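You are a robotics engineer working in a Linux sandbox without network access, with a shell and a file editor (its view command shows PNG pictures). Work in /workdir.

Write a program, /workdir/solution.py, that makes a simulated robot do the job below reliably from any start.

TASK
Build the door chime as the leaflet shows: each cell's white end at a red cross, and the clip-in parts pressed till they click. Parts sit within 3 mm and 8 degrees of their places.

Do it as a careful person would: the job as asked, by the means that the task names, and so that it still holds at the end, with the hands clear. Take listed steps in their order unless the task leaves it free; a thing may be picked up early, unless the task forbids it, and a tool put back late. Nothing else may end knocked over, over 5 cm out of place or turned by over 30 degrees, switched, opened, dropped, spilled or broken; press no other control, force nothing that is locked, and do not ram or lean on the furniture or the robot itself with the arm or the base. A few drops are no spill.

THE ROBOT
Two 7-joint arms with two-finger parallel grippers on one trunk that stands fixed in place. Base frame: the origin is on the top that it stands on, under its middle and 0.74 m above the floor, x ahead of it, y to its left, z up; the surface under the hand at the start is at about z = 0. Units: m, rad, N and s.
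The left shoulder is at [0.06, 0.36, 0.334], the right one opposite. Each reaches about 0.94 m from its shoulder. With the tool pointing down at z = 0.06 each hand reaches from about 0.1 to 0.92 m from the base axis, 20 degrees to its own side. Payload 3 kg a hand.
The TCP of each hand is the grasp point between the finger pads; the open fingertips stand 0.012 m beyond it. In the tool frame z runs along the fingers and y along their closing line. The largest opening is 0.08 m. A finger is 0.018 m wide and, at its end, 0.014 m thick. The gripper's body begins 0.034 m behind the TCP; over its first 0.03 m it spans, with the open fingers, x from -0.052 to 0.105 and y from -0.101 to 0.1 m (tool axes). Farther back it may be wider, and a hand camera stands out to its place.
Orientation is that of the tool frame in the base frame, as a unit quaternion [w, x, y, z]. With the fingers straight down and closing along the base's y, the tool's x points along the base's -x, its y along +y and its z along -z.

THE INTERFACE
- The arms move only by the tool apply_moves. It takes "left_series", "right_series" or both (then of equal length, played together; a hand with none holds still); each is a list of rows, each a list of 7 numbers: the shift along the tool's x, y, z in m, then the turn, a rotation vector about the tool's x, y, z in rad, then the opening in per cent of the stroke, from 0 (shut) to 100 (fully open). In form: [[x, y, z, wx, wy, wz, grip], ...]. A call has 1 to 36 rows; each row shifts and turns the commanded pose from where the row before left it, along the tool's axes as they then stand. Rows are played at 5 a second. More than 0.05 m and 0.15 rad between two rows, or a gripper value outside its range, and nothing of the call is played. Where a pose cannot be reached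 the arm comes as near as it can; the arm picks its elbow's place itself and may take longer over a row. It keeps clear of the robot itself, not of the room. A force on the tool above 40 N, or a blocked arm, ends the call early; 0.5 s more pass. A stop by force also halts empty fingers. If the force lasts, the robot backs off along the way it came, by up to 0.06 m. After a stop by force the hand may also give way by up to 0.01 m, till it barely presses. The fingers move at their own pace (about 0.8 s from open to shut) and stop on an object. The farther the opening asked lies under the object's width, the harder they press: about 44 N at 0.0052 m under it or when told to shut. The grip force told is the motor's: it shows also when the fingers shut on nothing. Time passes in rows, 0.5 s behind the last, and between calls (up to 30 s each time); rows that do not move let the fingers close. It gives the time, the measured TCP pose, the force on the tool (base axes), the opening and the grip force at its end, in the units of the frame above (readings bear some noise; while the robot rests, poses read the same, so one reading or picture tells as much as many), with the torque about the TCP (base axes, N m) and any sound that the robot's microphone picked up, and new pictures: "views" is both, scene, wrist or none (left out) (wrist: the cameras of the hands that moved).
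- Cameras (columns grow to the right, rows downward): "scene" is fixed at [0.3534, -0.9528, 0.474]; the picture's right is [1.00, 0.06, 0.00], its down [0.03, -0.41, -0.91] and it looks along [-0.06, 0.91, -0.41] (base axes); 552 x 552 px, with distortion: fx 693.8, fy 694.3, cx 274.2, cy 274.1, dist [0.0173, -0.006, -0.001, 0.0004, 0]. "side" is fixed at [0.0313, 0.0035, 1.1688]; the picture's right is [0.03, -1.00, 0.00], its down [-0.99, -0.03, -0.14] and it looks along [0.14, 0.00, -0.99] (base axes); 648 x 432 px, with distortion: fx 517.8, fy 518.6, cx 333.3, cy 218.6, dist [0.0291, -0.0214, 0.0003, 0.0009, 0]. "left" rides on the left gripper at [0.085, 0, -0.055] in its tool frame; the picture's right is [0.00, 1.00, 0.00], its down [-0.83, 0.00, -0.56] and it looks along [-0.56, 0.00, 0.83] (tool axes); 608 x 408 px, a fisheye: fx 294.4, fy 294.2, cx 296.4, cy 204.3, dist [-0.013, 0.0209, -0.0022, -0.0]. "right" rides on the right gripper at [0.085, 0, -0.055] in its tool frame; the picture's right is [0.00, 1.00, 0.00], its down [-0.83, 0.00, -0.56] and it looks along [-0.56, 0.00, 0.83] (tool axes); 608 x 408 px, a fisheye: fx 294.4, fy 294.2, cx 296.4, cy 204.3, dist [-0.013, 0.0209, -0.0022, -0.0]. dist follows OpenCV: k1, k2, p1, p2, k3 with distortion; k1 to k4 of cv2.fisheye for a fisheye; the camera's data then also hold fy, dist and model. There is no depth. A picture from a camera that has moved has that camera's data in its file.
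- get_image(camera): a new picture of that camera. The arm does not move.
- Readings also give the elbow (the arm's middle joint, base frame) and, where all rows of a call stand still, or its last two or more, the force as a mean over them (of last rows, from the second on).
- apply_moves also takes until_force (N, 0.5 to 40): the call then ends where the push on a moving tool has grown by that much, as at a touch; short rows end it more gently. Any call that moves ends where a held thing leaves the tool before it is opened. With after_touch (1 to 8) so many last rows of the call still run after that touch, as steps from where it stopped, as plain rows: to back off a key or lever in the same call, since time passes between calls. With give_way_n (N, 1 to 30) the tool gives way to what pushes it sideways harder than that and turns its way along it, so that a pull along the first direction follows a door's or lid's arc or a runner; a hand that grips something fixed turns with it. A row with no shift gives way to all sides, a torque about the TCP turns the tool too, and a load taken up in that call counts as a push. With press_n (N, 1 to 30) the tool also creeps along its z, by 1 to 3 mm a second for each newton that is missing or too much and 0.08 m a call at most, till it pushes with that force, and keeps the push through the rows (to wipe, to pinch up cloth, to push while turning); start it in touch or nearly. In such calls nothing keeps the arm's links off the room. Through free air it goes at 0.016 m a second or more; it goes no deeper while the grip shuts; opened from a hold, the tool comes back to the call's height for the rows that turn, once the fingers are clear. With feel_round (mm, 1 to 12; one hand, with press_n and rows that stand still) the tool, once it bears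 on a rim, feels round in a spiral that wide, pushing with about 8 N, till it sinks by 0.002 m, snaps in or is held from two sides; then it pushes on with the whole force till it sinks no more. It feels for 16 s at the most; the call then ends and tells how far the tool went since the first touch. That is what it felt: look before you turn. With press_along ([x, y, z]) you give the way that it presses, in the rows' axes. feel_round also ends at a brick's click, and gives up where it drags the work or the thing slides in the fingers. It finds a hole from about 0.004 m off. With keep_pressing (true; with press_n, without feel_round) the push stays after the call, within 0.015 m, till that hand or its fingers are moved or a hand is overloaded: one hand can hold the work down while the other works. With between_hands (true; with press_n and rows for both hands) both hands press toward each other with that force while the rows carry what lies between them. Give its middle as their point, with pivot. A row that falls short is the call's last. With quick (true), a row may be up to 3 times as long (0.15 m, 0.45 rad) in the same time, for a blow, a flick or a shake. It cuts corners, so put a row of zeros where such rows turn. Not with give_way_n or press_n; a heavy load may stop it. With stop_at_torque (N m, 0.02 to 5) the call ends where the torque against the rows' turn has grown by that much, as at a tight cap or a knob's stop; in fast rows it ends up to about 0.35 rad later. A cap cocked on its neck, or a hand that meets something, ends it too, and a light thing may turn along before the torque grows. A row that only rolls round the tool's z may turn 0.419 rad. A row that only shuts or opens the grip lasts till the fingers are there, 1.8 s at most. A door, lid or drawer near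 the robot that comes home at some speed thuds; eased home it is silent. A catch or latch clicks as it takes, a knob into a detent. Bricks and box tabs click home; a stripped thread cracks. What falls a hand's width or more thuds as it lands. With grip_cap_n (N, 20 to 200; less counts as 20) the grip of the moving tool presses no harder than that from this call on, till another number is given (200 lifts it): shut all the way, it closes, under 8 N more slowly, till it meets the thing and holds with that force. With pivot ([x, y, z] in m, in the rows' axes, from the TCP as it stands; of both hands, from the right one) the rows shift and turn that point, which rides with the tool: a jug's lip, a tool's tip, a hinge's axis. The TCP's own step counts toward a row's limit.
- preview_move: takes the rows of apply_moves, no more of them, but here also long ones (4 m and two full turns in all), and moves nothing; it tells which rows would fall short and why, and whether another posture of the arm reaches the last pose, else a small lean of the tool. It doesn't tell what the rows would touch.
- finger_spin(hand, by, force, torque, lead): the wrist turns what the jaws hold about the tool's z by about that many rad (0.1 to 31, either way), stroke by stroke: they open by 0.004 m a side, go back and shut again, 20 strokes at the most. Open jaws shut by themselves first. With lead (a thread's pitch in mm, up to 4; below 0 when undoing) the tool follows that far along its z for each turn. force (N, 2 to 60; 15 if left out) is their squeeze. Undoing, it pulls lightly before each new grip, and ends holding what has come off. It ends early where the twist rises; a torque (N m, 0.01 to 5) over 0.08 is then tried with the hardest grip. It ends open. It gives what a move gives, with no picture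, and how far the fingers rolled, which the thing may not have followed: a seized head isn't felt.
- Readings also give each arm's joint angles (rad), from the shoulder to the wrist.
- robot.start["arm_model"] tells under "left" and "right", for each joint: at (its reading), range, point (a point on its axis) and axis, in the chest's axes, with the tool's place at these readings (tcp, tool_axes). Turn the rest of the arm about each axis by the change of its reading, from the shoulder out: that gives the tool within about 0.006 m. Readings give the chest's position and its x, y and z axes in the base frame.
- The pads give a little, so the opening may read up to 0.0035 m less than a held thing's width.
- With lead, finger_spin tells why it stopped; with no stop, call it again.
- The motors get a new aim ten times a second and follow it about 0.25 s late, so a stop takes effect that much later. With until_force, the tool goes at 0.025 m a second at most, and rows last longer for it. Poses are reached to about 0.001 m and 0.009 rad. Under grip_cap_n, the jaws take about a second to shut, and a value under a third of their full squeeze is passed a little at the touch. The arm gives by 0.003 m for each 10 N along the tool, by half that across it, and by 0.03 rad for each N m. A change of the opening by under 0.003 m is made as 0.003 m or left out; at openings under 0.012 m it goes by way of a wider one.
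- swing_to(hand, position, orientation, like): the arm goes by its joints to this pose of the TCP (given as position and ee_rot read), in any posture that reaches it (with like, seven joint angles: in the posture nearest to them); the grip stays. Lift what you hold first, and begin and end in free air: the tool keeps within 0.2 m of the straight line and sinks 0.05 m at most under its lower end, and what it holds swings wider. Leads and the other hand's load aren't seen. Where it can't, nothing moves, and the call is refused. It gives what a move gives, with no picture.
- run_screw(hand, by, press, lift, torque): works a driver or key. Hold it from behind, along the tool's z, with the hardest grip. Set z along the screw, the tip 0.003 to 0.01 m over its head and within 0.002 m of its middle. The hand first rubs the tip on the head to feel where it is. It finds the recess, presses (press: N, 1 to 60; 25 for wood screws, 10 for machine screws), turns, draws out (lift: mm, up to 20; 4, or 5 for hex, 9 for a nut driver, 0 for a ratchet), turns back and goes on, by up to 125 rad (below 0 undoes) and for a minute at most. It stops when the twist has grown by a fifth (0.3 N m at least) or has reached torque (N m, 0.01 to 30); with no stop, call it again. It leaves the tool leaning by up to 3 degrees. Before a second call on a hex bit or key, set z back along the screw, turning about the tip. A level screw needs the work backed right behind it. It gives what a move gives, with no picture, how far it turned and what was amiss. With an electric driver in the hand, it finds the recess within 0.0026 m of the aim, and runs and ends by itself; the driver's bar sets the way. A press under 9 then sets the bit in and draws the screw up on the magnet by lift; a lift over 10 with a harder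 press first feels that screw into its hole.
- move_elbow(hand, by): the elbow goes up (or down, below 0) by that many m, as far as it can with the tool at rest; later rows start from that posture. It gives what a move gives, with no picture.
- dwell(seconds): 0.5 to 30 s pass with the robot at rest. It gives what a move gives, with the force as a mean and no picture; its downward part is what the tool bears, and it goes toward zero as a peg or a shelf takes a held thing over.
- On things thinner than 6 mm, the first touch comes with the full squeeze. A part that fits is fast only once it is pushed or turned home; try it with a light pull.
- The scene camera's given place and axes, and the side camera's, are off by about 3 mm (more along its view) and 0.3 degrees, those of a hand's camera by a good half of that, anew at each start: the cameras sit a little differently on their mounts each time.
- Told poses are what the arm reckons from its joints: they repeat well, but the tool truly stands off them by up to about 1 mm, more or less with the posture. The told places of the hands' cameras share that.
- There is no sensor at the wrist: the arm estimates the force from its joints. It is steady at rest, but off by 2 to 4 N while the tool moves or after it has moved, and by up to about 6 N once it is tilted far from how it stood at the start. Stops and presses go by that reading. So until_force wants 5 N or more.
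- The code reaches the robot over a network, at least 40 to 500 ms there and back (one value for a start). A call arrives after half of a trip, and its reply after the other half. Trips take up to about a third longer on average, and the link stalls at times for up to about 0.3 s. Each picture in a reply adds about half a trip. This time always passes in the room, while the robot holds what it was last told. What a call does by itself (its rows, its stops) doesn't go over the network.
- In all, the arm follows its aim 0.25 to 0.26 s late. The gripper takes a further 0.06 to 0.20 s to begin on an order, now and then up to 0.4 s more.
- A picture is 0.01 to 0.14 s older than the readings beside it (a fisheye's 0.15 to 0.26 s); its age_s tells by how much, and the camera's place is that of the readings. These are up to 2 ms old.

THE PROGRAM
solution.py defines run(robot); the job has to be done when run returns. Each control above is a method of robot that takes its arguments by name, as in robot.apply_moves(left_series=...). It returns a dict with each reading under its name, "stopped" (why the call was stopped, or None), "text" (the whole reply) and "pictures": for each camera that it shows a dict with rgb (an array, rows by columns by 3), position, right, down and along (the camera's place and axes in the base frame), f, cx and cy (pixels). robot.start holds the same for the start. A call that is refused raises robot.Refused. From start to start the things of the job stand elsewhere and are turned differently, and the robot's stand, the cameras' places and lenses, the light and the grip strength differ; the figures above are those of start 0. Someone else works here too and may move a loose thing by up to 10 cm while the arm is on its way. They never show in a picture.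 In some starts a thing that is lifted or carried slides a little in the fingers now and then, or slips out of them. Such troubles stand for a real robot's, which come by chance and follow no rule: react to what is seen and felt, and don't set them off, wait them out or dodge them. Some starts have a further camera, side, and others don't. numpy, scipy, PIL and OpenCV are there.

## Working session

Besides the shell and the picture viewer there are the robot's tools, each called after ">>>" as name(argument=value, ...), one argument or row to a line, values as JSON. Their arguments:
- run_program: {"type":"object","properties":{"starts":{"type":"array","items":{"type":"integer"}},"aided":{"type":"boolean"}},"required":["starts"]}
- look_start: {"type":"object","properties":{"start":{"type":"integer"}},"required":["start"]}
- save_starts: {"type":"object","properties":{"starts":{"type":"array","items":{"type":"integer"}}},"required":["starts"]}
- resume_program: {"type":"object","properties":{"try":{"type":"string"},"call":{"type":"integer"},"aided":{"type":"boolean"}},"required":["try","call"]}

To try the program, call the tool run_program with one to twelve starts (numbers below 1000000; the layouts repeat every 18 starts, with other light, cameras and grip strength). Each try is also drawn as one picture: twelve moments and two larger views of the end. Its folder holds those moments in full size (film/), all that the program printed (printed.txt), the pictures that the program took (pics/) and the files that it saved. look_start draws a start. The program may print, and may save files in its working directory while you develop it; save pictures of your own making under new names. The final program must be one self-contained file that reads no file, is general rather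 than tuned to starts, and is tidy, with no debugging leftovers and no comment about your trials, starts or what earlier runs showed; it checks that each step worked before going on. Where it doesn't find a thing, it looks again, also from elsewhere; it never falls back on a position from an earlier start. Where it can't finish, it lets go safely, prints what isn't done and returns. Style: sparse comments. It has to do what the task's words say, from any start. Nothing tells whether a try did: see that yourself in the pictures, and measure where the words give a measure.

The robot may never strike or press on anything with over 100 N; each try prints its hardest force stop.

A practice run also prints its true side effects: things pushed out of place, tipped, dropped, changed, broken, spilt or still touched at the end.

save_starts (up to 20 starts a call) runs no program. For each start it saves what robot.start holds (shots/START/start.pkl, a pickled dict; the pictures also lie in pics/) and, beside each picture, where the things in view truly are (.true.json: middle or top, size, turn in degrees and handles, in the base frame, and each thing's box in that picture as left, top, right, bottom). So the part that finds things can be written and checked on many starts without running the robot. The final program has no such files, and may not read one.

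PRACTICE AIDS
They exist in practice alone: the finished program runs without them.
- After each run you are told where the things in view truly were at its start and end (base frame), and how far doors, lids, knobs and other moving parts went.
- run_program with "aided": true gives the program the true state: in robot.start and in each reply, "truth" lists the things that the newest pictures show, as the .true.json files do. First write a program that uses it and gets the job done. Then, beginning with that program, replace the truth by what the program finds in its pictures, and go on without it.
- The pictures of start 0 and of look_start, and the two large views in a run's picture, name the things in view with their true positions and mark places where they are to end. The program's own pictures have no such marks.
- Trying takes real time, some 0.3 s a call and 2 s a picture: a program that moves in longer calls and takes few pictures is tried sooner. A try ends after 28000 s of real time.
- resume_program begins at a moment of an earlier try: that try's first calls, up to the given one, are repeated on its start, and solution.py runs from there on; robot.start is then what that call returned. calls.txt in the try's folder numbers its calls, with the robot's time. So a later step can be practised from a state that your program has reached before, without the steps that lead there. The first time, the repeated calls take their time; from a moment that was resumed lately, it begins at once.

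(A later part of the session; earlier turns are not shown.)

```bash
cd /workdir; cat src/a_geom.py src/b_models.py src/c_view.py
```

```text
"""Builds the door chime: finds each part with the hand cameras, stands it up and presses it into its place."""
import collections
import contextlib
import functools
import itertools

import cv2
import numpy as np
from scipy.spatial.transform import Rotation

MM = 0.001
DEG = np.pi / 180
EX, EY, EZ = np.eye(3)


# ---------------------------------------------------------------- geometry

def rot(vector):
    return Rotation.from_rotvec(vector).as_matrix()


def frame(place=(0, 0, 0), axes=None):
    pose = np.eye(4)
    pose[:3, 3] = place
    if axes is not None:
        pose[:3, :3] = axes
    return pose


def inverse(pose):
    return frame(-pose[:3, :3].T @ pose[:3, 3], pose[:3, :3].T)


def apply(pose, points):
    return np.asarray(points) @ pose[:3, :3].T + pose[:3, 3]


def shifted(pose, by):
    return frame(by) @ pose


def nudged(pose, step):
    """The pose after a shift (step[:3]) and a turn about its own origin (step[3:]), both in outer axes."""
    return frame(pose[:3, 3] + step[:3], rot(step[3:]) @ pose[:3, :3])


def step_between(start, end):
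    turn = Rotation.from_matrix(end[:3, :3] @ start[:3, :3].T).as_rotvec()
    return np.r_[end[:3, 3] - start[:3, 3], turn]


def gap(start, end):
    step = step_between(start, end)
    return np.linalg.norm(step[:3]), np.linalg.norm(step[3:])


def yawed(yaw, axes=np.eye(3)):
    return rot(yaw * EZ) @ axes


def unit(vectors):
    return vectors / (np.linalg.norm(vectors, axis=-1, keepdims=True) + 1e-12)


class Prism:
    """A convex outline drawn out along one axis; sizes in mm. The outline's axes follow that axis cyclically."""

    def __init__(self, outline, axis, span, paint, traced=True, solid=True):
        outline = np.array(outline, float)
        count = len(outline)
        ends = [np.roll(np.c_[np.full(count, end), outline], axis, 1) for end in span]
        self.corners = np.vstack(ends) * MM
        this, after = np.arange(count), (np.arange(count) + 1) % count
        self.edges = self.corners[np.r_[np.c_[this, after], np.c_[this, after] + count, np.c_[this, this + count]]]
        along = np.eye(3)[axis]
        normals = np.vstack([unit(np.cross(self.corners[after] - self.corners[this], along)), along, along])
        on_plane = self.corners[np.r_[this, 0, count]]
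        normals *= np.sign(np.sum(normals * (on_plane - self.corners.mean(0)), 1))[:, None]
        self.planes = np.c_[normals, np.sum(normals * on_plane, 1)]
        self.paint, self.traced, self.solid = paint, traced, solid


def block(x, y, z, paint, **options):
    return Prism([(x[0], y[0]), (x[1], y[0]), (x[1], y[1]), (x[0], y[1])], 2, z, paint, **options)


def rod(axis, middle, radius, span, paint, sides=20, **options):
    angles = (np.arange(sides) + 0.5) * 2 * np.pi / sides
    outline = np.c_[np.cos(angles), np.sin(angles)] * radius * 2 / (1 + np.cos(np.pi / sides)) + middle
    return Prism(outline, axis, span, paint, **options)


def about(half, middle=0.0):
    return middle - half, middle + half


class Shape:
    """A rigid thing made of prisms, whose edges are cut off by the bevel (mm)."""

    def __init__(self, prisms, bevel=0.0):
        self.prisms, self.bevel = prisms, bevel * MM
        sizes = [len(prism.planes) for prism in prisms]
        self.first, self.owner = np.cumsum([0] + sizes[:-1]), np.repeat(np.arange(len(prisms)), sizes)
        self.planes = np.vstack([prism.planes for prism in prisms])
        self.paint = np.repeat([PAINTS.index(prism.paint) for prism in prisms], sizes)
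        self.corners = np.vstack([prism.corners for prism in prisms])
        self.bounds = np.array([(prism.corners.min(0), prism.corners.max(0)) for prism in prisms if prism.solid])
        self.middle = (self.corners.min(0) + self.corners.max(0)) / 2
        self.radius = np.linalg.norm(self.corners - self.middle, axis=1).max()

    def edge_points(self, spacing):
        """Points on the traced edges, and the edges' directions there."""
        edges = np.vstack([prism.edges for prism in self.prisms if prism.traced])
        runs = edges[:, 1] - edges[:, 0]
        counts = np.round(np.linalg.norm(runs, axis=1) / spacing + 0.2).astype(int)
        which = np.repeat(np.arange(len(edges)), counts)
        share = (np.arange(len(which)) - np.repeat(np.cumsum(counts) - counts, counts) + 0.5) / counts[which]
        return edges[which, 0] + runs[which] * share[:, None], unit(runs[which])

    def cast(self, origin, rays):
        """How far each ray goes till it meets the shape, and the face that it meets."""
        depth, face = np.full(len(rays), np.inf), np.zeros(len(rays), int)
        near = np.flatnonzero(np.linalg.norm(np.cross(rays, self.middle - origin), axis=1) < self.radius)
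        for chunk in np.array_split(near, len(near) // 2000 + 1):
            slope = rays[chunk] @ self.planes[:, :3].T + 1e-12
            reach = (self.planes[:, 3] - self.planes[:, :3] @ origin) / slope
            entering = np.where(slope < 0, reach, -np.inf)
            enter = np.maximum.reduceat(entering, self.first, axis=1)
            leave = np.minimum.reduceat(np.where(slope > 0, reach, np.inf), self.first, axis=1)
            enter = np.where((enter < leave) & (enter > 0), enter, np.inf)
            depth[chunk] = enter.min(1)
            face[chunk] = np.where(self.owner == enter.argmin(1)[:, None], entering, -np.inf).argmax(1)
        return depth, face


# ---------------------------------------------------------------- the kit and the hand (sizes in mm)

# Each paint as seen on a top face and on a side face, with the picture balanced on the table's wood.
COLOURS = {
    "unknown": ((128, 128, 128), (128, 128, 128)), "wood": ((170, 130, 80), (95, 68, 34)),
    "mat": ((45, 85, 65), (28, 50, 35)), "white": ((225, 215, 192), (135, 116, 90)),
    "grey": ((86, 88, 90), (42, 32, 25)), "black": ((34, 31, 32), (27, 18, 7)),
    "red": ((188, 58, 24), (102, 26, 3)), "green": ((37, 123, 54), (21, 62, 11)),
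    "yellow": ((218, 167, 18), (146, 104, 3)), "blue": ((27, 83, 163), (24, 45, 82)),
    "copper": ((185, 84, 17), (118, 48, 3)), "brass": ((200, 150, 25), (120, 75, 12)),
    "steel": ((175, 165, 160), (108, 78, 34)),
}
PAINTS = list(COLOURS)
UNKNOWN, WOOD, MAT, WHITE, GREY = range(5)
SHADES = np.array(list(COLOURS.values()), float)
CAMERA = frame((0.085, 0, -0.055), rot(-34.3 * DEG * EY) @ rot(90 * DEG * EZ))
FINGERTIP = 12.3 * MM
PLATE_TOP = 7 * MM
RACK_FLOOR, TRAY_FLOOR = 6 * MM, 4 * MM


def pocket(u, v, half_u, half_v, rim=6.0, lined=True):
    prisms = []
    for side in (1, -1):
        profile = [(0, 0), (2.6, 0), (2.6, rim), (1.5, rim), (0, rim - 1.5)]
        prisms.append(Prism([(v + side * (half_v + out), z) for out, z in profile], 0, about(half_u + 2.6, u), "white"))
        prisms.append(Prism([(z, u + side * (half_u + out)) for out, z in profile], 1, about(half_v + 2.6, v), "white"))
    return prisms + lined * [block(about(half_u, u), about(half_v, v), (0, rim - 1.5), "grey", solid=False)]


def plate_shape():
    arc = [(112 + 8 * np.cos(angle), 84 + 8 * np.sin(angle)) for angle in np.radians([0, 30, 60, 90])]
    half = arc + [(-x, y) for x, y in arc[::-1]]
    prisms = [Prism(half + [(-x, -y) for x, y in half], 2, (-3, 0), "white"),
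              block(about(142), about(107), (-7, -5), "mat", traced=False, solid=False),
              block(about(7, 83), about(4.6), (0, 27), "white"), block(about(4, 83), about(2.5), (27, 36), "white")]
    for u, v, half_u, half_v in [(-79, 0, 12, 30), (-27, 0, 12, 30), (19, 0, 7, 24), (0, 77, 31, 10), (0, -77, 42, 10)]:
        prisms += pocket(u, v, half_u + 0.3, half_v + 0.3)
    for side in (1, -1):
        prisms += pocket(side * 46.9, 50, 8.3, 9.3) + pocket(side * 55.2, -50, 8.3, 9.3) + pocket(83, side * 21, 25.5, 13.3, 9.0, False)
        prisms += [block(about(3, side * u), about(5, v), (0, 18), "white") for u, v in ((89, 50), (104, -50))]
        prisms += [block(about(0.5, 83 + end), about(5, side * 21), (8, 18), "steel", traced=False) for end in (26.4, -26.4)]
        for u, half_u, half_v, paint in ((15, 6.9, 1.8, "red"), (15, 1.8, 6.9, "red"), (-15, 6, 1.8, "black")):
            prisms.append(block(about(half_u, 83 + side * u), about(half_v, side * 21), (0, 0.05), paint, solid=False))
    return Shape(prisms)


def hand_shape(opening):
    """The hand with some margin, as it hides things from its own camera."""
    half = opening / 2 / MM
    prisms = [block(about(27), about(104), (-110, -32), "unknown")]
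    for side in (1, -1):
        prisms.append(block(about(10.5), (side * (half - 1), side * (half + 15)), (-6.5, 14), "unknown"))
        shank = [(side * (half + y), z) for y, z in ((2, -5), (16, 2), (29, -24), (29, -34), (8, -34))]
        prisms.append(Prism(shank, 0, about(12), "unknown"))
    return Shape(prisms)


class Kind:
    """A sort of part. Its origin is the middle of its underside as it sits in the chime.

    body: the half sizes of the box in which the fingers take it; rests: the axes that may point up, the likeliest
    first; seat_grip: the closing axis and the height of the grasp point for putting it in; let_go: how far above
    its seat it is released; foot: a second box by which it can be taken."""

    def __init__(self, name, prisms, paint, body, rests, seat_grip, bevel=0.0, reversible=True, clips=True, let_go=0.0, foot=None):
        self.name, self.shape, self.paint, self.clips = name, Shape(prisms, bevel), PAINTS.index(paint), clips
        self.body = np.array(body) * MM
        self.centre = self.body[2] * EZ
        self.rests, self.seat_axis, self.seat_height = rests, seat_grip[0], seat_grip[1] * MM
        self.let_go = let_go * MM
        self.top = max(high[2] for low, high in self.shape.bounds if low[1] < 14 * MM and high[1] > -14 * MM)
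        self.twins = [np.eye(4)] + reversible * [frame(axes=yawed(np.pi))]
        self.foot = foot and Kind(name, prisms, paint, foot, rests, seat_grip)

    def resting(self, up, yaw, place, floor=0.0):
        """Its pose with that axis up and its centre over the place."""
        along = EX if abs(up[0]) < 0.5 else EY
        axes = yawed(yaw, np.array([along, np.cross(up, along), up]))
        height = floor + self.centre @ up - (self.shape.corners @ up).min()
        return frame(np.r_[place[:2], height] - axes @ self.centre, axes)


def resonator(name, half):
    prisms = [block(about(half), about(10), (0, 34), "grey"), rod(1, (22, 0), 7.5, about(10.05), "black", solid=False)]
    return Kind(name, prisms, "grey", (half, 10, 17), (EY, EZ, EX, -EZ), (1, 26), 0.85)


def tone_bar(name, half, paint):
    return Kind(name, [block(about(half), about(1.5), (0, 26), paint)], paint, (half, 1.5, 13), (EY,), (1, 30), clips=False, let_go=6)


COIL = Kind("coil", [block(about(12), about(30), (0, 6.6), "black"), rod(1, (20, 0), 11.4, about(22), "copper"),
                     block(about(11.8), (22, 26), (6.6, 32.5), "black"), block(about(11.8), (-26, -22), (6.6, 32.5), "black"),
                     rod(1, (20, 0), 2.3, about(42), "steel", 8, traced=False)],
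            "copper", (12, 26, 16.25), (EX, EZ, -EZ), (0, 24), foot=(12, 30, 3.3))
TERMINAL = Kind("terminal block", [block(about(7), about(24), (0, 20), "green")]
                + [rod(2, (0, y), 3.7, (20, 22), "steel", 10, traced=False) for y in (-15, 0, 15)],
                "green", (7, 24, 11), (EX, EZ, -EZ, EY), (0, 20.5), 0.5)
CELL = Kind("cell", [rod(0, (0, 13), 13, (-24.6, 11.5), "blue", 24), rod(0, (0, 13), 13, (11.5, 24.3), "white", 24)],
            "blue", (25, 13, 13), (EZ, EX, -EX), (0, 32), 0.5, reversible=False, clips=False)
STRAP = Kind("strap", [block(about(9), (side * 2.8, side * 32), (0, 12), "yellow") for side in (1, -1)]
             + [block((side * 4.3, side * 9), about(2.8), (0, 12), "yellow") for side in (1, -1)],
             "yellow", (9, 32, 6), (EZ, EX, EY), (0, 14.5), 0.4)
MOUNT = Kind("bar mount", [block(about(8), about(9), (0, 11), "red")]
             + [Prism([(side * y, z) for y, z in ((1.75, 11), (9, 11), (9, 23), (3.75, 23), (1.75, 21))], 0, about(8), "red")
                for side in (1, -1)],
             "red", (8, 9, 11.5), (EX, EZ, EY, -EZ), (0, 21))
SHORT_RESONATOR, LONG_RESONATOR = resonator("short resonator", 31), resonator("long resonator", 42)
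SHORT_BAR, LONG_BAR = tone_bar("short tone bar", 85, "steel"), tone_bar("long tone bar", 100, "brass")
BARS = (SHORT_BAR, LONG_BAR)
PLATE = plate_shape()
LEAFLET = Shape([Prism([(0, 0), (193, 0), (145, 265)], 0, about(210), "unknown")])

# The leaflet's steps in order: the part, its place on the plate and its turn there.
STEPS = [(kind, frame(np.array(place) * MM, yawed(turn))) for kind, place, turn in [
    (COIL, (-79, 0, 0), 0), (COIL, (-27, 0, 0), 0), (TERMINAL, (19, 0, 0), 0),
    (CELL, (83, 21, 0), 0), (CELL, (83, -21, 0), np.pi), (STRAP, (83, 0, 27), 0),
    (LONG_RESONATOR, (0, -77, 0), 0), (SHORT_RESONATOR, (0, 77, 0), 0),
    (MOUNT, (55.2, -50, 0), 0), (MOUNT, (-55.2, -50, 0), 0), (MOUNT, (46.9, 50, 0), 0), (MOUNT, (-46.9, 50, 0), 0),
    (LONG_BAR, (0, -50, 11), 0), (SHORT_BAR, (0, 50, 11), 0)]]
KIT = collections.Counter(kind for kind, _ in STEPS)


# ---------------------------------------------------------------- pictures

FIXED = 1e-6


def tone(colours):
    """Log colour with the brightness played down, so that shade counts less than paint."""
    logs = np.log(np.maximum(colours, 0) + 14)
    return logs - 0.55 * logs.mean(-1, keepdims=True)


def paint_cost(colours, paint):
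    """How unlike the paint the colours are, allowing for any shade from a bright top to a dim side."""
    top, side = tone(SHADES[paint, 0]), tone(SHADES[paint, 1])
    away, run = tone(colours) - top, side - top
    share = np.clip(np.sum(away * run, -1) / (np.sum(run ** 2, -1) + 1e-9), -0.4, 1.4)
    return np.where(paint == UNKNOWN, 0.3, np.linalg.norm(away - share[..., None] * run, axis=-1))


@functools.cache
def paint_table():
    """The likeliest paint for each colour, in steps of four."""
    colours = np.indices((64, 64, 64)).transpose(1, 2, 3, 0) * 4 + 1.5
    return np.argmin([paint_cost(colours, paint) for paint in range(len(PAINTS))], 0).astype(np.uint8)


def balanced(image):
    red, green, blue = np.log(image[::4, ::4].reshape(-1, 3) + 1).T
    wood = (green > 3.8) & (np.abs(red - green - 0.27) < 0.2) & (np.abs(green - blue - 0.5) < 0.25)
    if wood.sum() < 200:
        return image
    return image * (SHADES[WOOD, 0] / np.median(image[::4, ::4].reshape(-1, 3)[wood], 0)).astype(np.float32)


class View:
    """One picture from a hand's fisheye camera."""

    def __init__(self, picture, tool, opening, mount):
        self.image = balanced(picture["rgb"].astype(np.float32))
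        self.focal = np.array([picture["f"], picture["fy"]])
        self.centre = np.array([picture["cx"], picture["cy"]])
        self.dist = np.array(picture["dist"], float)
        self.tool, self.hand, self.mount = tool, hand_shape(opening), mount

    @property
    def pose(self):
        return self.tool @ self.mount

    def paints(self):
        """The paint that each pixel seems to have."""
        colours = np.clip(cv2.GaussianBlur(self.image, (0, 0), 0.8), 0, 255).astype(int) // 4
        return paint_table()[colours[..., 0], colours[..., 1], colours[..., 2]]

    def wood(self):
        red, green, blue = np.log(cv2.GaussianBlur(self.image, (0, 0), 0.8) + 1).transpose(2, 0, 1)
        wood = (np.abs(red - green - 0.29) < 0.14) & (np.abs(green - blue + 0.4 * green - 2.5) < 0.21)
        return cv2.morphologyEx(wood.astype(np.float32), cv2.MORPH_OPEN, np.ones((5, 5), np.uint8))

    def expected(self, scene):
        """The paint that the scene would show at each pixel."""
        height, width = self.image.shape[:2]
        pixels = np.stack(np.meshgrid(np.arange(1, width, 4) + 0.5, np.arange(1, height, 4) + 0.5), -1)
        paints = self.render(self.rays(pixels.reshape(-1, 2)), scene)[1].reshape(pixels.shape[:2]) * self.covers(pixels)
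        return cv2.resize(paints.astype(np.uint8), (width, height), interpolation=cv2.INTER_NEAREST)

    def bend(self, angle):
        return angle * np.polyval(np.r_[self.dist[::-1], 1], angle ** 2)

    def project(self, points):
        local = apply(inverse(self.pose), points)
        radius = np.linalg.norm(local[..., :2], axis=-1) + 1e-12
        scale = self.bend(np.arctan2(radius, local[..., 2])) / radius
        return self.centre + self.focal * local[..., :2] * scale[..., None]

    def rays(self, pixels):
        flat = (pixels - self.centre) / self.focal
        radius = np.linalg.norm(flat, axis=-1) + 1e-12
        angle = radius.copy()
        for _ in range(4):
            angle -= self.bend(angle) - radius
        return np.concatenate([flat * (np.sin(angle) / radius)[..., None], np.cos(angle)[..., None]], -1) @ self.pose[:3, :3].T

    def covers(self, pixels, border=3):
        size = np.array(self.image.shape[1::-1])
        return (np.all((pixels > border) & (pixels < size - 1 - border), -1)
                & (np.linalg.norm((pixels - self.centre) / self.focal, axis=-1) < 1.0))

    def sample(self, pixels, image=None):
        grid = pixels.astype(np.float32).reshape(len(pixels), -1, 2)
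        colours = cv2.remap(self.image if image is None else image, grid, None, cv2.INTER_CUBIC, borderMode=cv2.BORDER_REPLICATE)
        return colours.reshape(*pixels.shape[:-1], -1)

    def render(self, rays, scene):
        """Depth, paint and colour of what each ray meets: the table, the hand, or one of the scene's (shape, pose)."""
        origin = self.pose[:3, 3]
        depth = origin[2] / np.maximum(-rays[:, 2], 1e-6)
        paint, rise = np.where(depth < 1.0, WOOD, UNKNOWN), np.ones(len(rays))
        for shape, pose in scene + [(self.hand, self.tool)]:
            reach, face = shape.cast(apply(inverse(pose), origin), rays @ pose[:3, :3])
            nearer = reach < depth + 8 * MM * (paint == WOOD)
            depth[nearer], paint[nearer], rise[nearer] = reach[nearer], shape.paint[face[nearer]], shape.planes[face[nearer], :3] @ pose[2, :3]
        return depth, paint, shaded(paint, rise)

    def render_over(self, rays, shape, pose, behind):
        """Draws one more shape into a rendering; also tells which rays meet it."""
        depth, paint, colour = behind
        reach, face = shape.cast(apply(inverse(pose), self.pose[:3, 3]), rays @ pose[:3, :3])
        met = reach < depth + np.where(paint == UNKNOWN, 0, 4 * MM)
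        own = shaded(shape.paint[face], shape.planes[face, :3] @ pose[2, :3])
        return np.where(met, reach, np.inf), np.where(met, shape.paint[face], paint), np.where(met[:, None], own, colour), met


def shaded(paint, rise):
    return SHADES[paint, 1] + (SHADES[paint, 0] - SHADES[paint, 1]) * np.clip(rise, 0, 1)[:, None]


class Outline:
    """The edges of a shape that a view should show, and where the picture has them."""

    def __init__(self, view, shape, pose, others, spacing=4.0):
        self.view = view
        origin = view.pose[:3, 3]
        pixel = np.linalg.norm(apply(pose, shape.middle) - origin) / view.focal[0]
        points, runs = shape.edge_points(spacing * pixel)
        keep = view.covers(view.project(apply(pose, points)), 6)
        points, runs = points[keep], runs[keep]
        rays = apply(pose, points) - origin
        across = unit(np.cross(runs @ pose[:3, :3].T, rays))
        behind = view.render(unit(rays), others)
        sides = [view.render_over(unit(rays + across * side * 2e-5), shape, pose, behind) for side in (1, -1)]
        (depth_a, paint_a, colour_a, met_a), (depth_b, paint_b, colour_b, met_b) = sides
        inward = across @ pose[:3, :3] * (1.0 * met_a - met_b)[:, None]
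        points = points + inward * shape.bevel * np.median(np.abs(inward), 1, keepdims=True)
        contrast = tone(colour_a) - tone(colour_b)
        keep = np.abs(np.minimum(depth_a, depth_b) - np.linalg.norm(rays, axis=1)) < 1.2 * MM
        keep &= (np.linalg.norm(contrast, axis=1) > 0.2) & (paint_a != UNKNOWN) & (paint_b != UNKNOWN)
        self.points, self.fold, self.contrast = points[keep], (paint_a == paint_b)[keep], unit(contrast[keep])
        self.own_side, self.own_paint = met_a[keep], np.where(met_a, paint_a, paint_b)[keep]
        here = apply(pose, self.points)
        run = unit(view.project(here + runs[keep] @ pose[:3, :3].T * 1e-4) - view.project(here))
        self.normals = run[:, ::-1] * [1, -1]
        self.normals *= np.sign(np.sum(self.normals * (view.project(here + across[keep] * 1e-4) - view.project(here)), 1))[:, None]

    def search(self, pose, reach):
        """Looks along each normal, up to reach pixels, for the strongest step of the expected kind."""
        start = self.view.project(apply(pose, self.points))
        self.found, self.strength = start, np.zeros(len(start))
        if not len(start):
            return
        offsets = np.arange(-reach - 2.5, reach + 2.6, 0.5)
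        line = start[:, None] + self.normals[:, None] * offsets[:, None]
        run = self.normals[:, None, ::-1] * [1, -1]
        colours = sum(self.view.sample(line + run * side) for side in (-1, 0, 1)) / 3
        inside = np.where(self.own_side[:, None, None], colours[:, 8:], colours[:, :-8])
        offsets, tones, colours = offsets[4:-4], tone(colours), colours[:, 2:-2]
        change, broad = tones[:, 6:-2] - tones[:, 2:-6], tones[:, 8:] - tones[:, :-8]
        likeness = np.clip(np.einsum("snkc,nc->snk", unit(np.array([change, broad])), self.contrast).max(0) * 2, 0, 1)
        likeness *= np.clip(2 - paint_cost(inside, self.own_paint[:, None]) / 0.35, 0, 1)
        light = 130 * (np.maximum(colours, 0) / 130) ** 1.5
        slope = np.linalg.norm(light[:, 4:] - light[:, :-4], axis=2)
        middle = slope[:, 1:-1]
        peak = (middle >= slope[:, :-2]) & (middle > slope[:, 2:])
        worth = peak * np.sqrt(middle * np.linalg.norm(change, axis=2)[:, 1:-1]) * likeness[:, 1:-1]
        best = np.argmax(worth * np.exp(-0.5 * (offsets[1:-1] / reach) ** 2), 1)
        rows = np.arange(len(best))
        before, top, after = (slope[rows, best + k] for k in range(3))
        offset = offsets[best + 1] + 0.25 * (after - before) / np.maximum(2 * top - before - after, 1e-6) * (worth[rows, best] > 0)
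        self.found = start + self.normals * offset[:, None]
        self.strength = np.clip((worth[rows, best] - 0.4) / 1.6, 0, 1) * np.where(self.fold, 0.5, 1)

    def misfit(self, pose):
        return np.sum((self.view.project(apply(pose, self.points)) - self.found) * self.normals, 1)


def robust_step(misfits, count, weights, scale, pull, sigma):
    """One Gauss-Newton step for misfits(step) in pixels; pull +- sigma is what the step should be otherwise."""
    now = misfits(np.zeros(count))
    slopes = np.stack([(misfits(step) - now) / 1e-5 for step in np.eye(count) * 1e-5], 1)
    step = np.zeros(count)
    for _ in range(4):
        weight = weights / (1 + ((now + slopes @ step) / scale) ** 2) ** 2 / scale ** 2
        normal = slopes.T @ (slopes * weight[:, None]) + np.diag(sigma ** -2.0)
        step = np.linalg.solve(normal, pull / sigma ** 2 - slopes.T @ (weight * now))
    return step


def outlines_of(views, pieces, pose, others):
    """The outlines of a thing made of (shape, seat) pieces, with their points in the thing's own frame."""
    placed = [(shape, pose @ seat) for shape, seat in pieces]
    for view, (index, (shape, seat)) in itertools.product(views, enumerate(pieces)):
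        outline = Outline(view, *placed[index], others + placed[:index] + placed[index + 1:])
        outline.points = apply(seat, outline.points)
        yield outline


def fit(views, shape, pose, others, sigma, reaches=(6, 3, 2), axes=np.eye(3), riders=()):
    """Refines a pose on the pictures' edges. sigma: how far it may shift along and turn about the given axes.

    Returns the pose, and the share of the expected edges that the pictures show."""
    start, basis, sigma = pose, np.kron(np.eye(2), axes), np.array(sigma, float)
    for reach in reaches:
        outlines = list(outlines_of(views, [(shape, np.eye(4)), *riders], pose, others))
        for _ in range(2):
            for outline in outlines:
                outline.search(pose, reach)
            weights = np.concatenate([outline.strength for outline in outlines])
            if len(weights) < 8:
                return pose, 0.0

            def misfits(step):
                return np.concatenate([outline.misfit(nudged(pose, basis @ step)) for outline in outlines])
            pull = basis.T @ step_between(pose, start)
            pose = nudged(pose, basis @ robust_step(misfits, 6, weights, reach / 2, pull, sigma))
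    plain = ~np.concatenate([outline.fold for outline in outlines])
    shown = (np.abs(misfits(np.zeros(6))) < 1) * np.minimum(2 * weights, 1)
    return pose, float(shown[plain].sum() / max(plain.sum(), 8))


def calibrate(views, plate, others):
    """Fits the camera's place on its hand, and the plate's place and turn, to views of the plate from several sides."""
    mount, moved = views[0].mount, np.zeros(9)
    sigma = np.array([5 * MM, 5 * MM, FIXED, FIXED, FIXED, 0.05] + 3 * [2 * MM])

    def misfits(step):
        for view in views:
            view.mount = shifted(mount, (moved + step)[6:])
        return np.concatenate([outline.misfit(nudged(plate, (moved + step)[:6])) for outline in outlines])

    for reach in (8, 5, 3, 2):
        outlines = [Outline(view, PLATE, nudged(plate, moved[:6]), others, 8.0) for view in views]
        for outline in outlines:
            outline.search(nudged(plate, moved[:6]), reach)
        moved = moved + robust_step(misfits, 9, np.concatenate([outline.strength for outline in outlines]), reach / 2, -moved, sigma)
        misfits(np.zeros(9))
    return views[0].mount, nudged(plate, moved[:6])
```

```bash
cd /workdir; cat src/c_wfind.py src/c_xchart.py
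```

```text
# ---------------------------------------------------------------- finding things

ON_TABLE = (8 * MM, 8 * MM, FIXED, FIXED, FIXED, 0.2)
ASKEW = (8 * MM, 8 * MM, 6 * MM, 0.3, 0.3, 0.3)


def blobs(view, kind, paints, expected):
    """How far off, and where, a view has patches of those paints, of the size of such a part, that are not expected there."""
    accounted = cv2.dilate(np.isin(expected, (UNKNOWN, *paints)).astype(np.uint8), np.ones((5, 5), np.uint8))
    mask = cv2.morphologyEx((np.isin(view.paints, paints) & (accounted == 0)).astype(np.uint8), cv2.MORPH_OPEN, np.ones((3, 3), np.uint8))
    _, _, stats, centres = cv2.connectedComponentsWithStats(mask)
    places = []
    for area, ray in zip(stats[1:, cv2.CC_STAT_AREA], view.rays(centres[1:])):
        distance = (view.pose[2, 3] - 0.015) / max(-ray[2], 1e-3)
        faces = 4 * kind.body.prod() / kind.body
        if distance < 0.65 and max(faces.min() / 4, faces.max() / 25) < area * (distance / view.focal[0]) ** 2 < 2.5 * faces.sum():
            places.append((distance, view.pose[:3, 3] + ray * distance))
    return places


class Patch:
    """A square of a view around a place, against which poses of a part are scored."""
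    SIZE = 64

    def __init__(self, view, kind, place, others):
        self.view, self.kind = view, kind
        sight = place - view.pose[:3, 3]
        across = unit(np.cross(sight, view.pose[:3, 1]))
        self.steps = np.array([across, np.cross(unit(sight), across)]) * (2.6 * kind.shape.radius + 0.016) / self.SIZE
        self.rays = unit(sight + (np.indices((self.SIZE, self.SIZE)).reshape(2, -1).T - self.SIZE / 2) @ self.steps)
        self.behind = view.render(self.rays, others)
        pixels = view.project(view.pose[:3, 3] + self.rays)
        colours = view.sample(pixels)
        self.seen = view.covers(pixels) & (self.behind[1] != UNKNOWN)
        cost = paint_cost(colours, self.behind[1])
        plain = self.seen & (cost < 0.12)
        light = np.median(colours[plain].sum(1) / self.behind[2][plain].sum(1)) if plain.sum() > 200 else 1.0
        self.tones = tone(colours / np.clip(light, 0.6, 1.3))
        self.background = np.minimum(cost, 0.4)

    def gains(self, colour):
        """For each pixel, how much better that colour explains it than what lies behind the part."""
        return self.seen * (self.background - np.minimum(np.linalg.norm(self.tones - tone(colour), axis=-1), 0.45) + 0.1)

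    def gain(self, pose):
        """The summed gain of the part in that pose, and the area that it covers (square m)."""
        _, _, colour, met = self.view.render_over(self.rays, self.kind.shape, pose, self.behind)
        return np.array([self.gains(colour)[met].sum(), self.seen[met].sum()]) * np.sum(self.steps[0] ** 2)

    def slide(self, poses):
        """Shifts each pose level to where it explains the most; returns the gains and the shifted poses."""
        shape, origin, size = self.kind.shape, self.view.pose[:3, 3], self.SIZE
        paints, rises = np.repeat(np.unique(shape.paint), 3), np.tile([0, 0.5, 1], len(np.unique(shape.paint)))
        spectra = np.fft.rfft2(self.gains(shaded(paints, rises)[:, None]).reshape(-1, size, size))
        shifts = (np.indices((size, size)).reshape(2, -1).T + size // 2) % size - size // 2
        found = []
        for pose in poses:
            depth, face = shape.cast(apply(inverse(pose), origin), self.rays @ pose[:3, :3])
            rise = np.round(2 * np.clip(shape.planes[face, :3] @ pose[2, :3], 0, 1)) / 2
            masks = np.isfinite(depth) & (shape.paint[face] == paints[:, None]) & (rise == rises[:, None])
            gains = np.fft.irfft2((spectra * np.fft.rfft2(masks.reshape(-1, size, size)).conj()).sum(0)).ravel()
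            best = np.argmax(np.where(np.linalg.norm(shifts, axis=1) < size / 4, gains, -np.inf))
            sight = apply(pose, self.kind.centre) - origin
            moved = sight + shifts[best] @ self.steps
            found.append((gains[best], shifted(pose, moved * sight[2] / moved[2] - sight)))
        return found


class Sighting:
    """A fitted pose of a part. worth: colour evidence; quality: share of edges found; lead: its lead over other poses."""

    def __init__(self, kind, pose, patches, others, sigma):
        self.kind, self.sigma = kind, sigma
        self.pose, self.quality = fit([patch.view for patch in patches], kind.shape, pose, others, sigma, (5, 3, 2))
        gain, area = sum(patch.gain(self.pose) for patch in patches)
        self.match, self.lead = gain / max(area, 1e-9), 1.0
        self.worth = gain * (1 + self.quality) * (0.9 if sigma is ASKEW else 1)

    def good(self):
        return self.quality > 0.5 and self.match > (0.05 if self.quality > 0.7 else 0.12)


def turn_between(kind, first, second):
    """The least turn between two poses of a part, leaving out what its symmetry hides."""
    if kind is CELL:
        return np.arccos(np.clip(first[:3, 0] @ second[:3, 0], -1, 1))
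    if kind in (STRAP, SHORT_BAR, LONG_BAR):
        return np.arccos(np.clip(np.abs(np.sum(first[:3, :3] * second[:3, :3], 0)).min(), 0, 1))
    return min(gap(first @ twin, second)[1] for twin in kind.twins)


def identify(views, kind, place, others, floor=0.0, sigma=ON_TABLE, before=None):
    """Tries every way in which the part can lie where the last view shows that place. A tie goes to how it lay before."""
    def at(height):
        sight = place - views[-1].pose[:3, 3]
        return place + sight * (floor + height - place[2]) / sight[2]
    patches = [Patch(view, kind, at(0.015), others) for view in views]
    guesses = []
    for up in kind.rests:
        found = patches[-1].slide([kind.resting(up, yaw, at(kind.body @ np.abs(up)), floor) for yaw in np.arange(0, 360, 10) * DEG])
        gains = np.array([gain for gain, _ in found])
        guesses += [found[peak] for peak in np.flatnonzero((gains >= np.roll(gains, 1)) & (gains > np.roll(gains, -1)))]
    guesses.sort(key=lambda guess: -guess[0])
    sightings = []
    for gain, pose in guesses:
        if len(sightings) < 8 and gain > 0.6 * guesses[0][0] and all(turn_between(kind, pose, s.pose) > 0.3 for s in sightings):
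            sightings.append(Sighting(kind, pose, patches, others, sigma))
    if not sightings:
        return None
    for sighting in sightings:
        sighting.worth *= 1.03 if before is not None and sighting.pose[2, :3] @ before[2, :3] > 0.9 else 1
    best = max(sightings, key=lambda sighting: sighting.worth)
    rivals = [sighting.worth for sighting in sightings if turn_between(kind, sighting.pose, best.pose) > 0.5]
    best.lead = 1 - max(rivals, default=0) / max(best.worth, 1e-9)
    return best


# ---------------------------------------------------------------- the table from above

# The mix of red, green and blue in which a bar's top edge stands out from wood.
GLINTS = {SHORT_BAR: (-0.47, 0, 1), LONG_BAR: (-0.1, 1.4, -1.5)}
# The same for its broad face, in log colour.
SHEENS = {SHORT_BAR: (-1, 0, 1), LONG_BAR: (-2, 3.8, -1)}


def gather(views, images, points, scene=()):
    """What each view's image has at a grid of points, and whether the view shows them."""
    values, shown = [], []
    for view, image in zip(views, images):
        near = np.linalg.norm(points - view.pose[:3, 3], axis=-1) < 0.72
        pixels = np.full(near.shape + (2,), -9, np.float32)
        pixels[near] = view.project(points[near])
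        values.append(cv2.remap(image.astype(np.float32), pixels, None, cv2.INTER_LINEAR))
        shown.append(cv2.remap(view.expected(list(scene)), pixels, None, cv2.INTER_NEAREST) != UNKNOWN)
    return np.array(values), np.array(shown)


def averaged(values, shown):
    return (np.sum(values * shown, 0) / np.maximum(shown.sum(0), 1)).astype(np.float32)


def bare(views, points, scene=()):
    """Whether some view sees the table's wood at the points, and whether any view shows them."""
    wood, shown = gather(views, [view.wood for view in views], points, scene)
    return np.any((wood > 0.5) & shown, 0), shown.any(0)


class Chart:
    """A square in the x-y plane of a pose, in cells of that size."""

    def __init__(self, pose, half, cell):
        self.pose, self.cell, self.middle = pose, cell, round(half / cell)
        cells = np.indices(2 * [2 * self.middle + 1]).transpose(1, 2, 0)
        self.offsets, self.points = (cells - self.middle) * cell, self.places(cells)

    def places(self, cells, yaw=0.0):
        return apply(self.pose, (cells - self.middle) * self.cell @ yawed(yaw).T[:2])

    def morph(self, mask, operation, width):
        disc = cv2.getStructuringElement(cv2.MORPH_ELLIPSE, 2 * [round(width / self.cell / 2) * 2 + 1])
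        return cv2.morphologyEx(mask.astype(np.uint8), operation, disc) > 0

    def over(self, values, x, y):
        """For each cell, the mean over a rectangle (mm) beside it."""
        spans = np.array([x, y]) * MM / self.cell
        size = np.round(np.ptp(spans, axis=1) / 2 - 0.01).astype(int) * 2 + 1
        return np.roll(cv2.blur(values, size[::-1].tolist(), borderType=cv2.BORDER_CONSTANT), -np.round(spans.mean(1)).astype(int), (0, 1))

    def search(self, layers, score, yaws):
        """The best score of a pattern in the layers, and the pose at which it gets it."""
        found = []
        for yaw in np.radians(yaws):
            turn = cv2.getRotationMatrix2D((self.middle, self.middle), -yaw / DEG, 1)
            scores = score(*(cv2.warpAffine(layer.astype(np.float32), turn, layer.shape) for layer in layers))
            cell = np.array(np.unravel_index(scores.argmax(), scores.shape))
            found.append((scores.max(), frame(self.places(cell, yaw), self.pose[:3, :3] @ yawed(yaw))))
        return max(found, key=lambda option: option[0])


def table_chart(height=0.0):
    return Chart(frame((0.35, 0, height)), 0.9, 2 * MM)


def find_plate(views):
    """Finds the mat's green border, then the plate on it; its pockets tell which way round it lies."""
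    chart = table_chart()

    def border(mat):
        return sum(chart.over(mat, about(140), about(6, 99 * side)) + chart.over(mat, about(10, 131 * side), about(105)) for side in (1, -1))
    green = averaged(*gather(views, [view.paints == MAT for view in views], chart.points))
    score, pose = chart.search([green], border, np.arange(0, 180, 3))
    views = sorted(views, key=lambda view: np.linalg.norm(view.pose[:3, 3] - pose[:3, 3]))[:4]
    fits = [fit(views, PLATE, pose @ frame(PLATE_TOP * EZ, yawed(turn)), [], ON_TABLE, (8, 4, 2)) for turn in (0, np.pi)]
    pose, quality = max(fits, key=lambda option: option[1])
    return pose if score > 1.4 and quality > 0.35 else None


def find_moved_plate(view, pose):
    """The pose near the given one at which the plate's outline holds the most white, with the least white round it."""
    chart = Chart(pose, 0.28, 2 * MM)

    def outline(white):
        return 1.6 * chart.over(white, about(120), about(92)) - chart.over(white, about(134), about(103))
    return chart.search([averaged(*gather([view], [view.paints == WHITE], chart.points))], outline, np.arange(-60, 61, 3))[1]


def find_leaflet(views):
    """Finds the leaflet's foot: a wide patch without wood that is pale along its front."""
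    chart = table_chart()
    wood, _ = bare(views, chart.points)
    pale = averaged(*gather(views, [view.paints == WHITE for view in views], chart.points))

    def foot(wood, pale):
        sides = sum(chart.over(wood, about(9, 219 * side), (1, 30)) - chart.over(wood, about(9, 201 * side), (1, 30)) for side in (1, -1))
        return chart.over(pale - wood, about(209), (1, 15)) + chart.over(wood, about(209), (-15, -1)) + sides / 4
    score, pose = chart.search([wood, pale], foot, np.arange(-120, -60))
    return pose if score > 1.3 else None


def find_clutter(chart, strange):
    """A box around each patch of strange cells, somewhat higher than it is wide."""
    boxes = []
    count, labels = cv2.connectedComponents(chart.morph(strange, cv2.MORPH_OPEN, 0.016).astype(np.uint8))
    for label in range(1, count):
        middle, size, angle = cv2.minAreaRect(chart.points[labels == label][:, :2].astype(np.float32))
        half = np.array(size) / 2 + 4 * MM
        boxes.append(Boxes.around([((*-half, 0), (*half, min(3 * half.min(), 0.15)))], frame((*middle, 0), yawed(angle * DEG))))
    return boxes


def under_top(kind):
    """A bar's pose in the frame of its upper edge."""
    return frame(-2 * kind.centre)


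def find_line(views, images, kind, chart, yaws, scene, allowed, pattern):
    """The best score of a pattern along a bar's length, and where that is. pattern(values, along) scores each cell."""
    def scores(values, known):
        clear = chart.over(known, about(1), about(4 + 3 * chart.cell / MM)) > 0.99
        return pattern(values, lambda rise: chart.over((np.tanh(np.maximum(rise, 0)) - 0.25) * clear, about(kind.body[0] / MM), about(0.5)) / 0.75)
    values, shown = gather(views, images, chart.points, scene)
    inside = np.linalg.norm(chart.offsets, axis=-1) < (chart.middle - 2) * chart.cell
    return chart.search([averaged(values, shown), shown.any(0) & allowed & inside], scores, yaws)


def find_top(views, kind, chart, yaws, scene, allowed):
    """Finds the upper edge of a standing bar in the chart's plane."""
    def ridge(glint, along):
        beside = np.maximum(*(chart.over(glint, about(0.5), about(1, (3 + 3 * chart.cell / MM) * side)) for side in (1, -1)))
        return along((chart.over(glint, about(0.5), about(1)) - beside) / 20)
    return find_line(views, [view.image @ GLINTS[kind] for view in views], kind, chart, yaws, scene, allowed, ridge)


def find_face(view, kind, chart, yaws, scene, allowed, side=0):
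    """Finds the broad face of a bar in the chart's plane, or its border on one side."""
    def borders(sheen, along):
        band = 1 + 2.5 * chart.cell / MM
        fall = (chart.over(sheen, about(0.5), (-band, 0)) - chart.over(sheen, about(0.5), (0, band))) / 0.16
        if side:
            return along(side * fall)
        upper, lower, halves = along(fall), along(-fall), range(round(0.005 / chart.cell), round(0.017 / chart.cell))
        return np.max([np.minimum(np.roll(upper, -half, 1), np.roll(lower, half + odd, 1)) for half in halves for odd in (0, 1)], 0)
    sheen = np.clip(np.log((np.maximum(view.image, 0) + 14) / (SHADES[WOOD, 0] + 14)) @ SHEENS[kind], -0.15, 0.7)
    sheen[cv2.dilate(np.uint8(view.paints == MAT), np.ones((3, 3), np.uint8)) > 0] = 0
    return find_line([view], [sheen], kind, chart, yaws, scene, allowed, borders)


def sight_plane(camera, line):
    """The normal of the plane through a camera and a frame's x axis."""
    return unit(np.cross(line[:3, 0], line[:3, 3] - camera[:3, 3]))


def levelled_about(place, along):
    """The frame with that x axis whose y axis is level."""
    level = unit(np.cross(EZ, along))
    return frame(place, np.c_[along, level, np.cross(along, level)])


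def crossed(views, lines):
    """The ends of a line from what the views make of it: where their planes of sight cross."""
    origins, lines = np.array([view.pose[:3, 3] for view in views]), np.array(lines)
    normals = np.array([sight_plane(view.pose, line) for view, line in zip(views, lines)])
    if np.linalg.norm(np.cross(normals, normals[0]), axis=1).max() < 0.3:
        return None
    ends = lines[:, :3, 3].mean(0) + np.outer((-0.08, 0.08), lines[:, :3, 0].mean(0))
    return ends + (np.sum(normals * origins, 1) - ends @ normals.T) @ normals @ np.linalg.inv(normals.T @ normals + 0.003 * np.eye(3))


def spot_bar(view, kind, near, scene, allowed):
    """The score and the rough place and heading of what looks most like a bar that lies near a place."""
    chart, yaws = Chart(frame((*near[:2], 0.02)), 0.22, 1.5 * MM), np.arange(0, 180, 2)
    options = find_top([view], kind, chart, yaws, scene, allowed(chart.points)), find_face(view, kind, chart, yaws, scene, allowed(chart.points))
    return max(options, key=lambda option: option[0])


def measure_bar(views, kind, middle, scene, lying):
    """Measures a bar, from about that frame at its middle, by its face or by its upper edge; gives the score and its pose."""
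    for turn, step, reach in ((12, 1, 0.045), (2, 0.25, 0.02)):
        chart, yaws = Chart(middle, 0.135, 0.6 * MM), np.arange(-turn, turn + 0.1, step)
        near, edges, scores = np.abs(chart.offsets[..., 1]) < reach + 0.012 * lying, [], []
        for side in (1, -1) if lying else (0,):
            found = [(view, *(find_face(view, kind, chart, yaws, scene, near, side) if lying else find_top([view], kind, chart, yaws, scene, near)))
                     for view in views]
            found = [option for option in found if option[1] > 0.25]
            edges.append(crossed([view for view, _, _ in found], [line for _, _, line in found]) if found else None)
            scores += [score for _, score, _ in found]
        if any(edge is None for edge in edges):
            return 0.0, None
        ends = np.mean(edges, 0)
        middle = levelled_about(ends.mean(0), unit(ends[1] - ends[0]))
    if not lying:
        return np.mean(scores), middle @ under_top(kind)
    _, wide, high = (edges[0] - edges[1]).mean(0) @ middle[:3, :3]
    pose = middle @ frame(axes=rot(np.arctan(-wide / high) * EX)) @ frame(-kind.centre)
    return np.mean(scores) * (0.02 < np.hypot(wide, high) < 0.032), pose


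def face_up(kind, pose):
    """The same bar's pose with its y and z axes pointing up rather than down."""
    for axis in (1, 2):
        if pose[2, axis] < 0:
            pose = pose @ frame(kind.centre, rot(np.pi * np.eye(3)[3 - axis])) @ frame(-kind.centre)
    return pose


def flattened(kind, pose):
    """A bar's pose once it is rolled flat about its length."""
    return levelled_about(apply(pose, kind.centre), pose[:3, 0]) @ frame(axes=rot(np.pi / 2 * EX)) @ frame(-kind.centre)


def bar_pose(views, kind, middle, scene):
    """The pose of a bar that lies or stands about that frame at its middle, or None."""
    score, pose = max((measure_bar(views, kind, middle, scene, lying) for lying in (True, False)), key=lambda option: option[0])
    note('   measured', score, pose is not None and (apply(pose, kind.centre), pose[2, 0] / DEG, pose[2, 2]))
    if score < 0.57:
        return None
    if pose[2, 2] < 0.3:
        pose = flattened(kind, pose)
        fitted, quality = fit(views, kind.shape, pose, scene, (8 * MM, 6 * MM, 8 * MM, FIXED, 0.2, 0.2), axes=pose[:3, :3])
        pose = fitted if quality > 0.4 else pose
    if apply(pose, kind.shape.corners)[:, 2].max() < 7 * MM:
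        return kind.resting(EY, np.arctan2(pose[1, 0], pose[0, 0]), apply(pose, kind.centre))
    return face_up(kind, pose)
```

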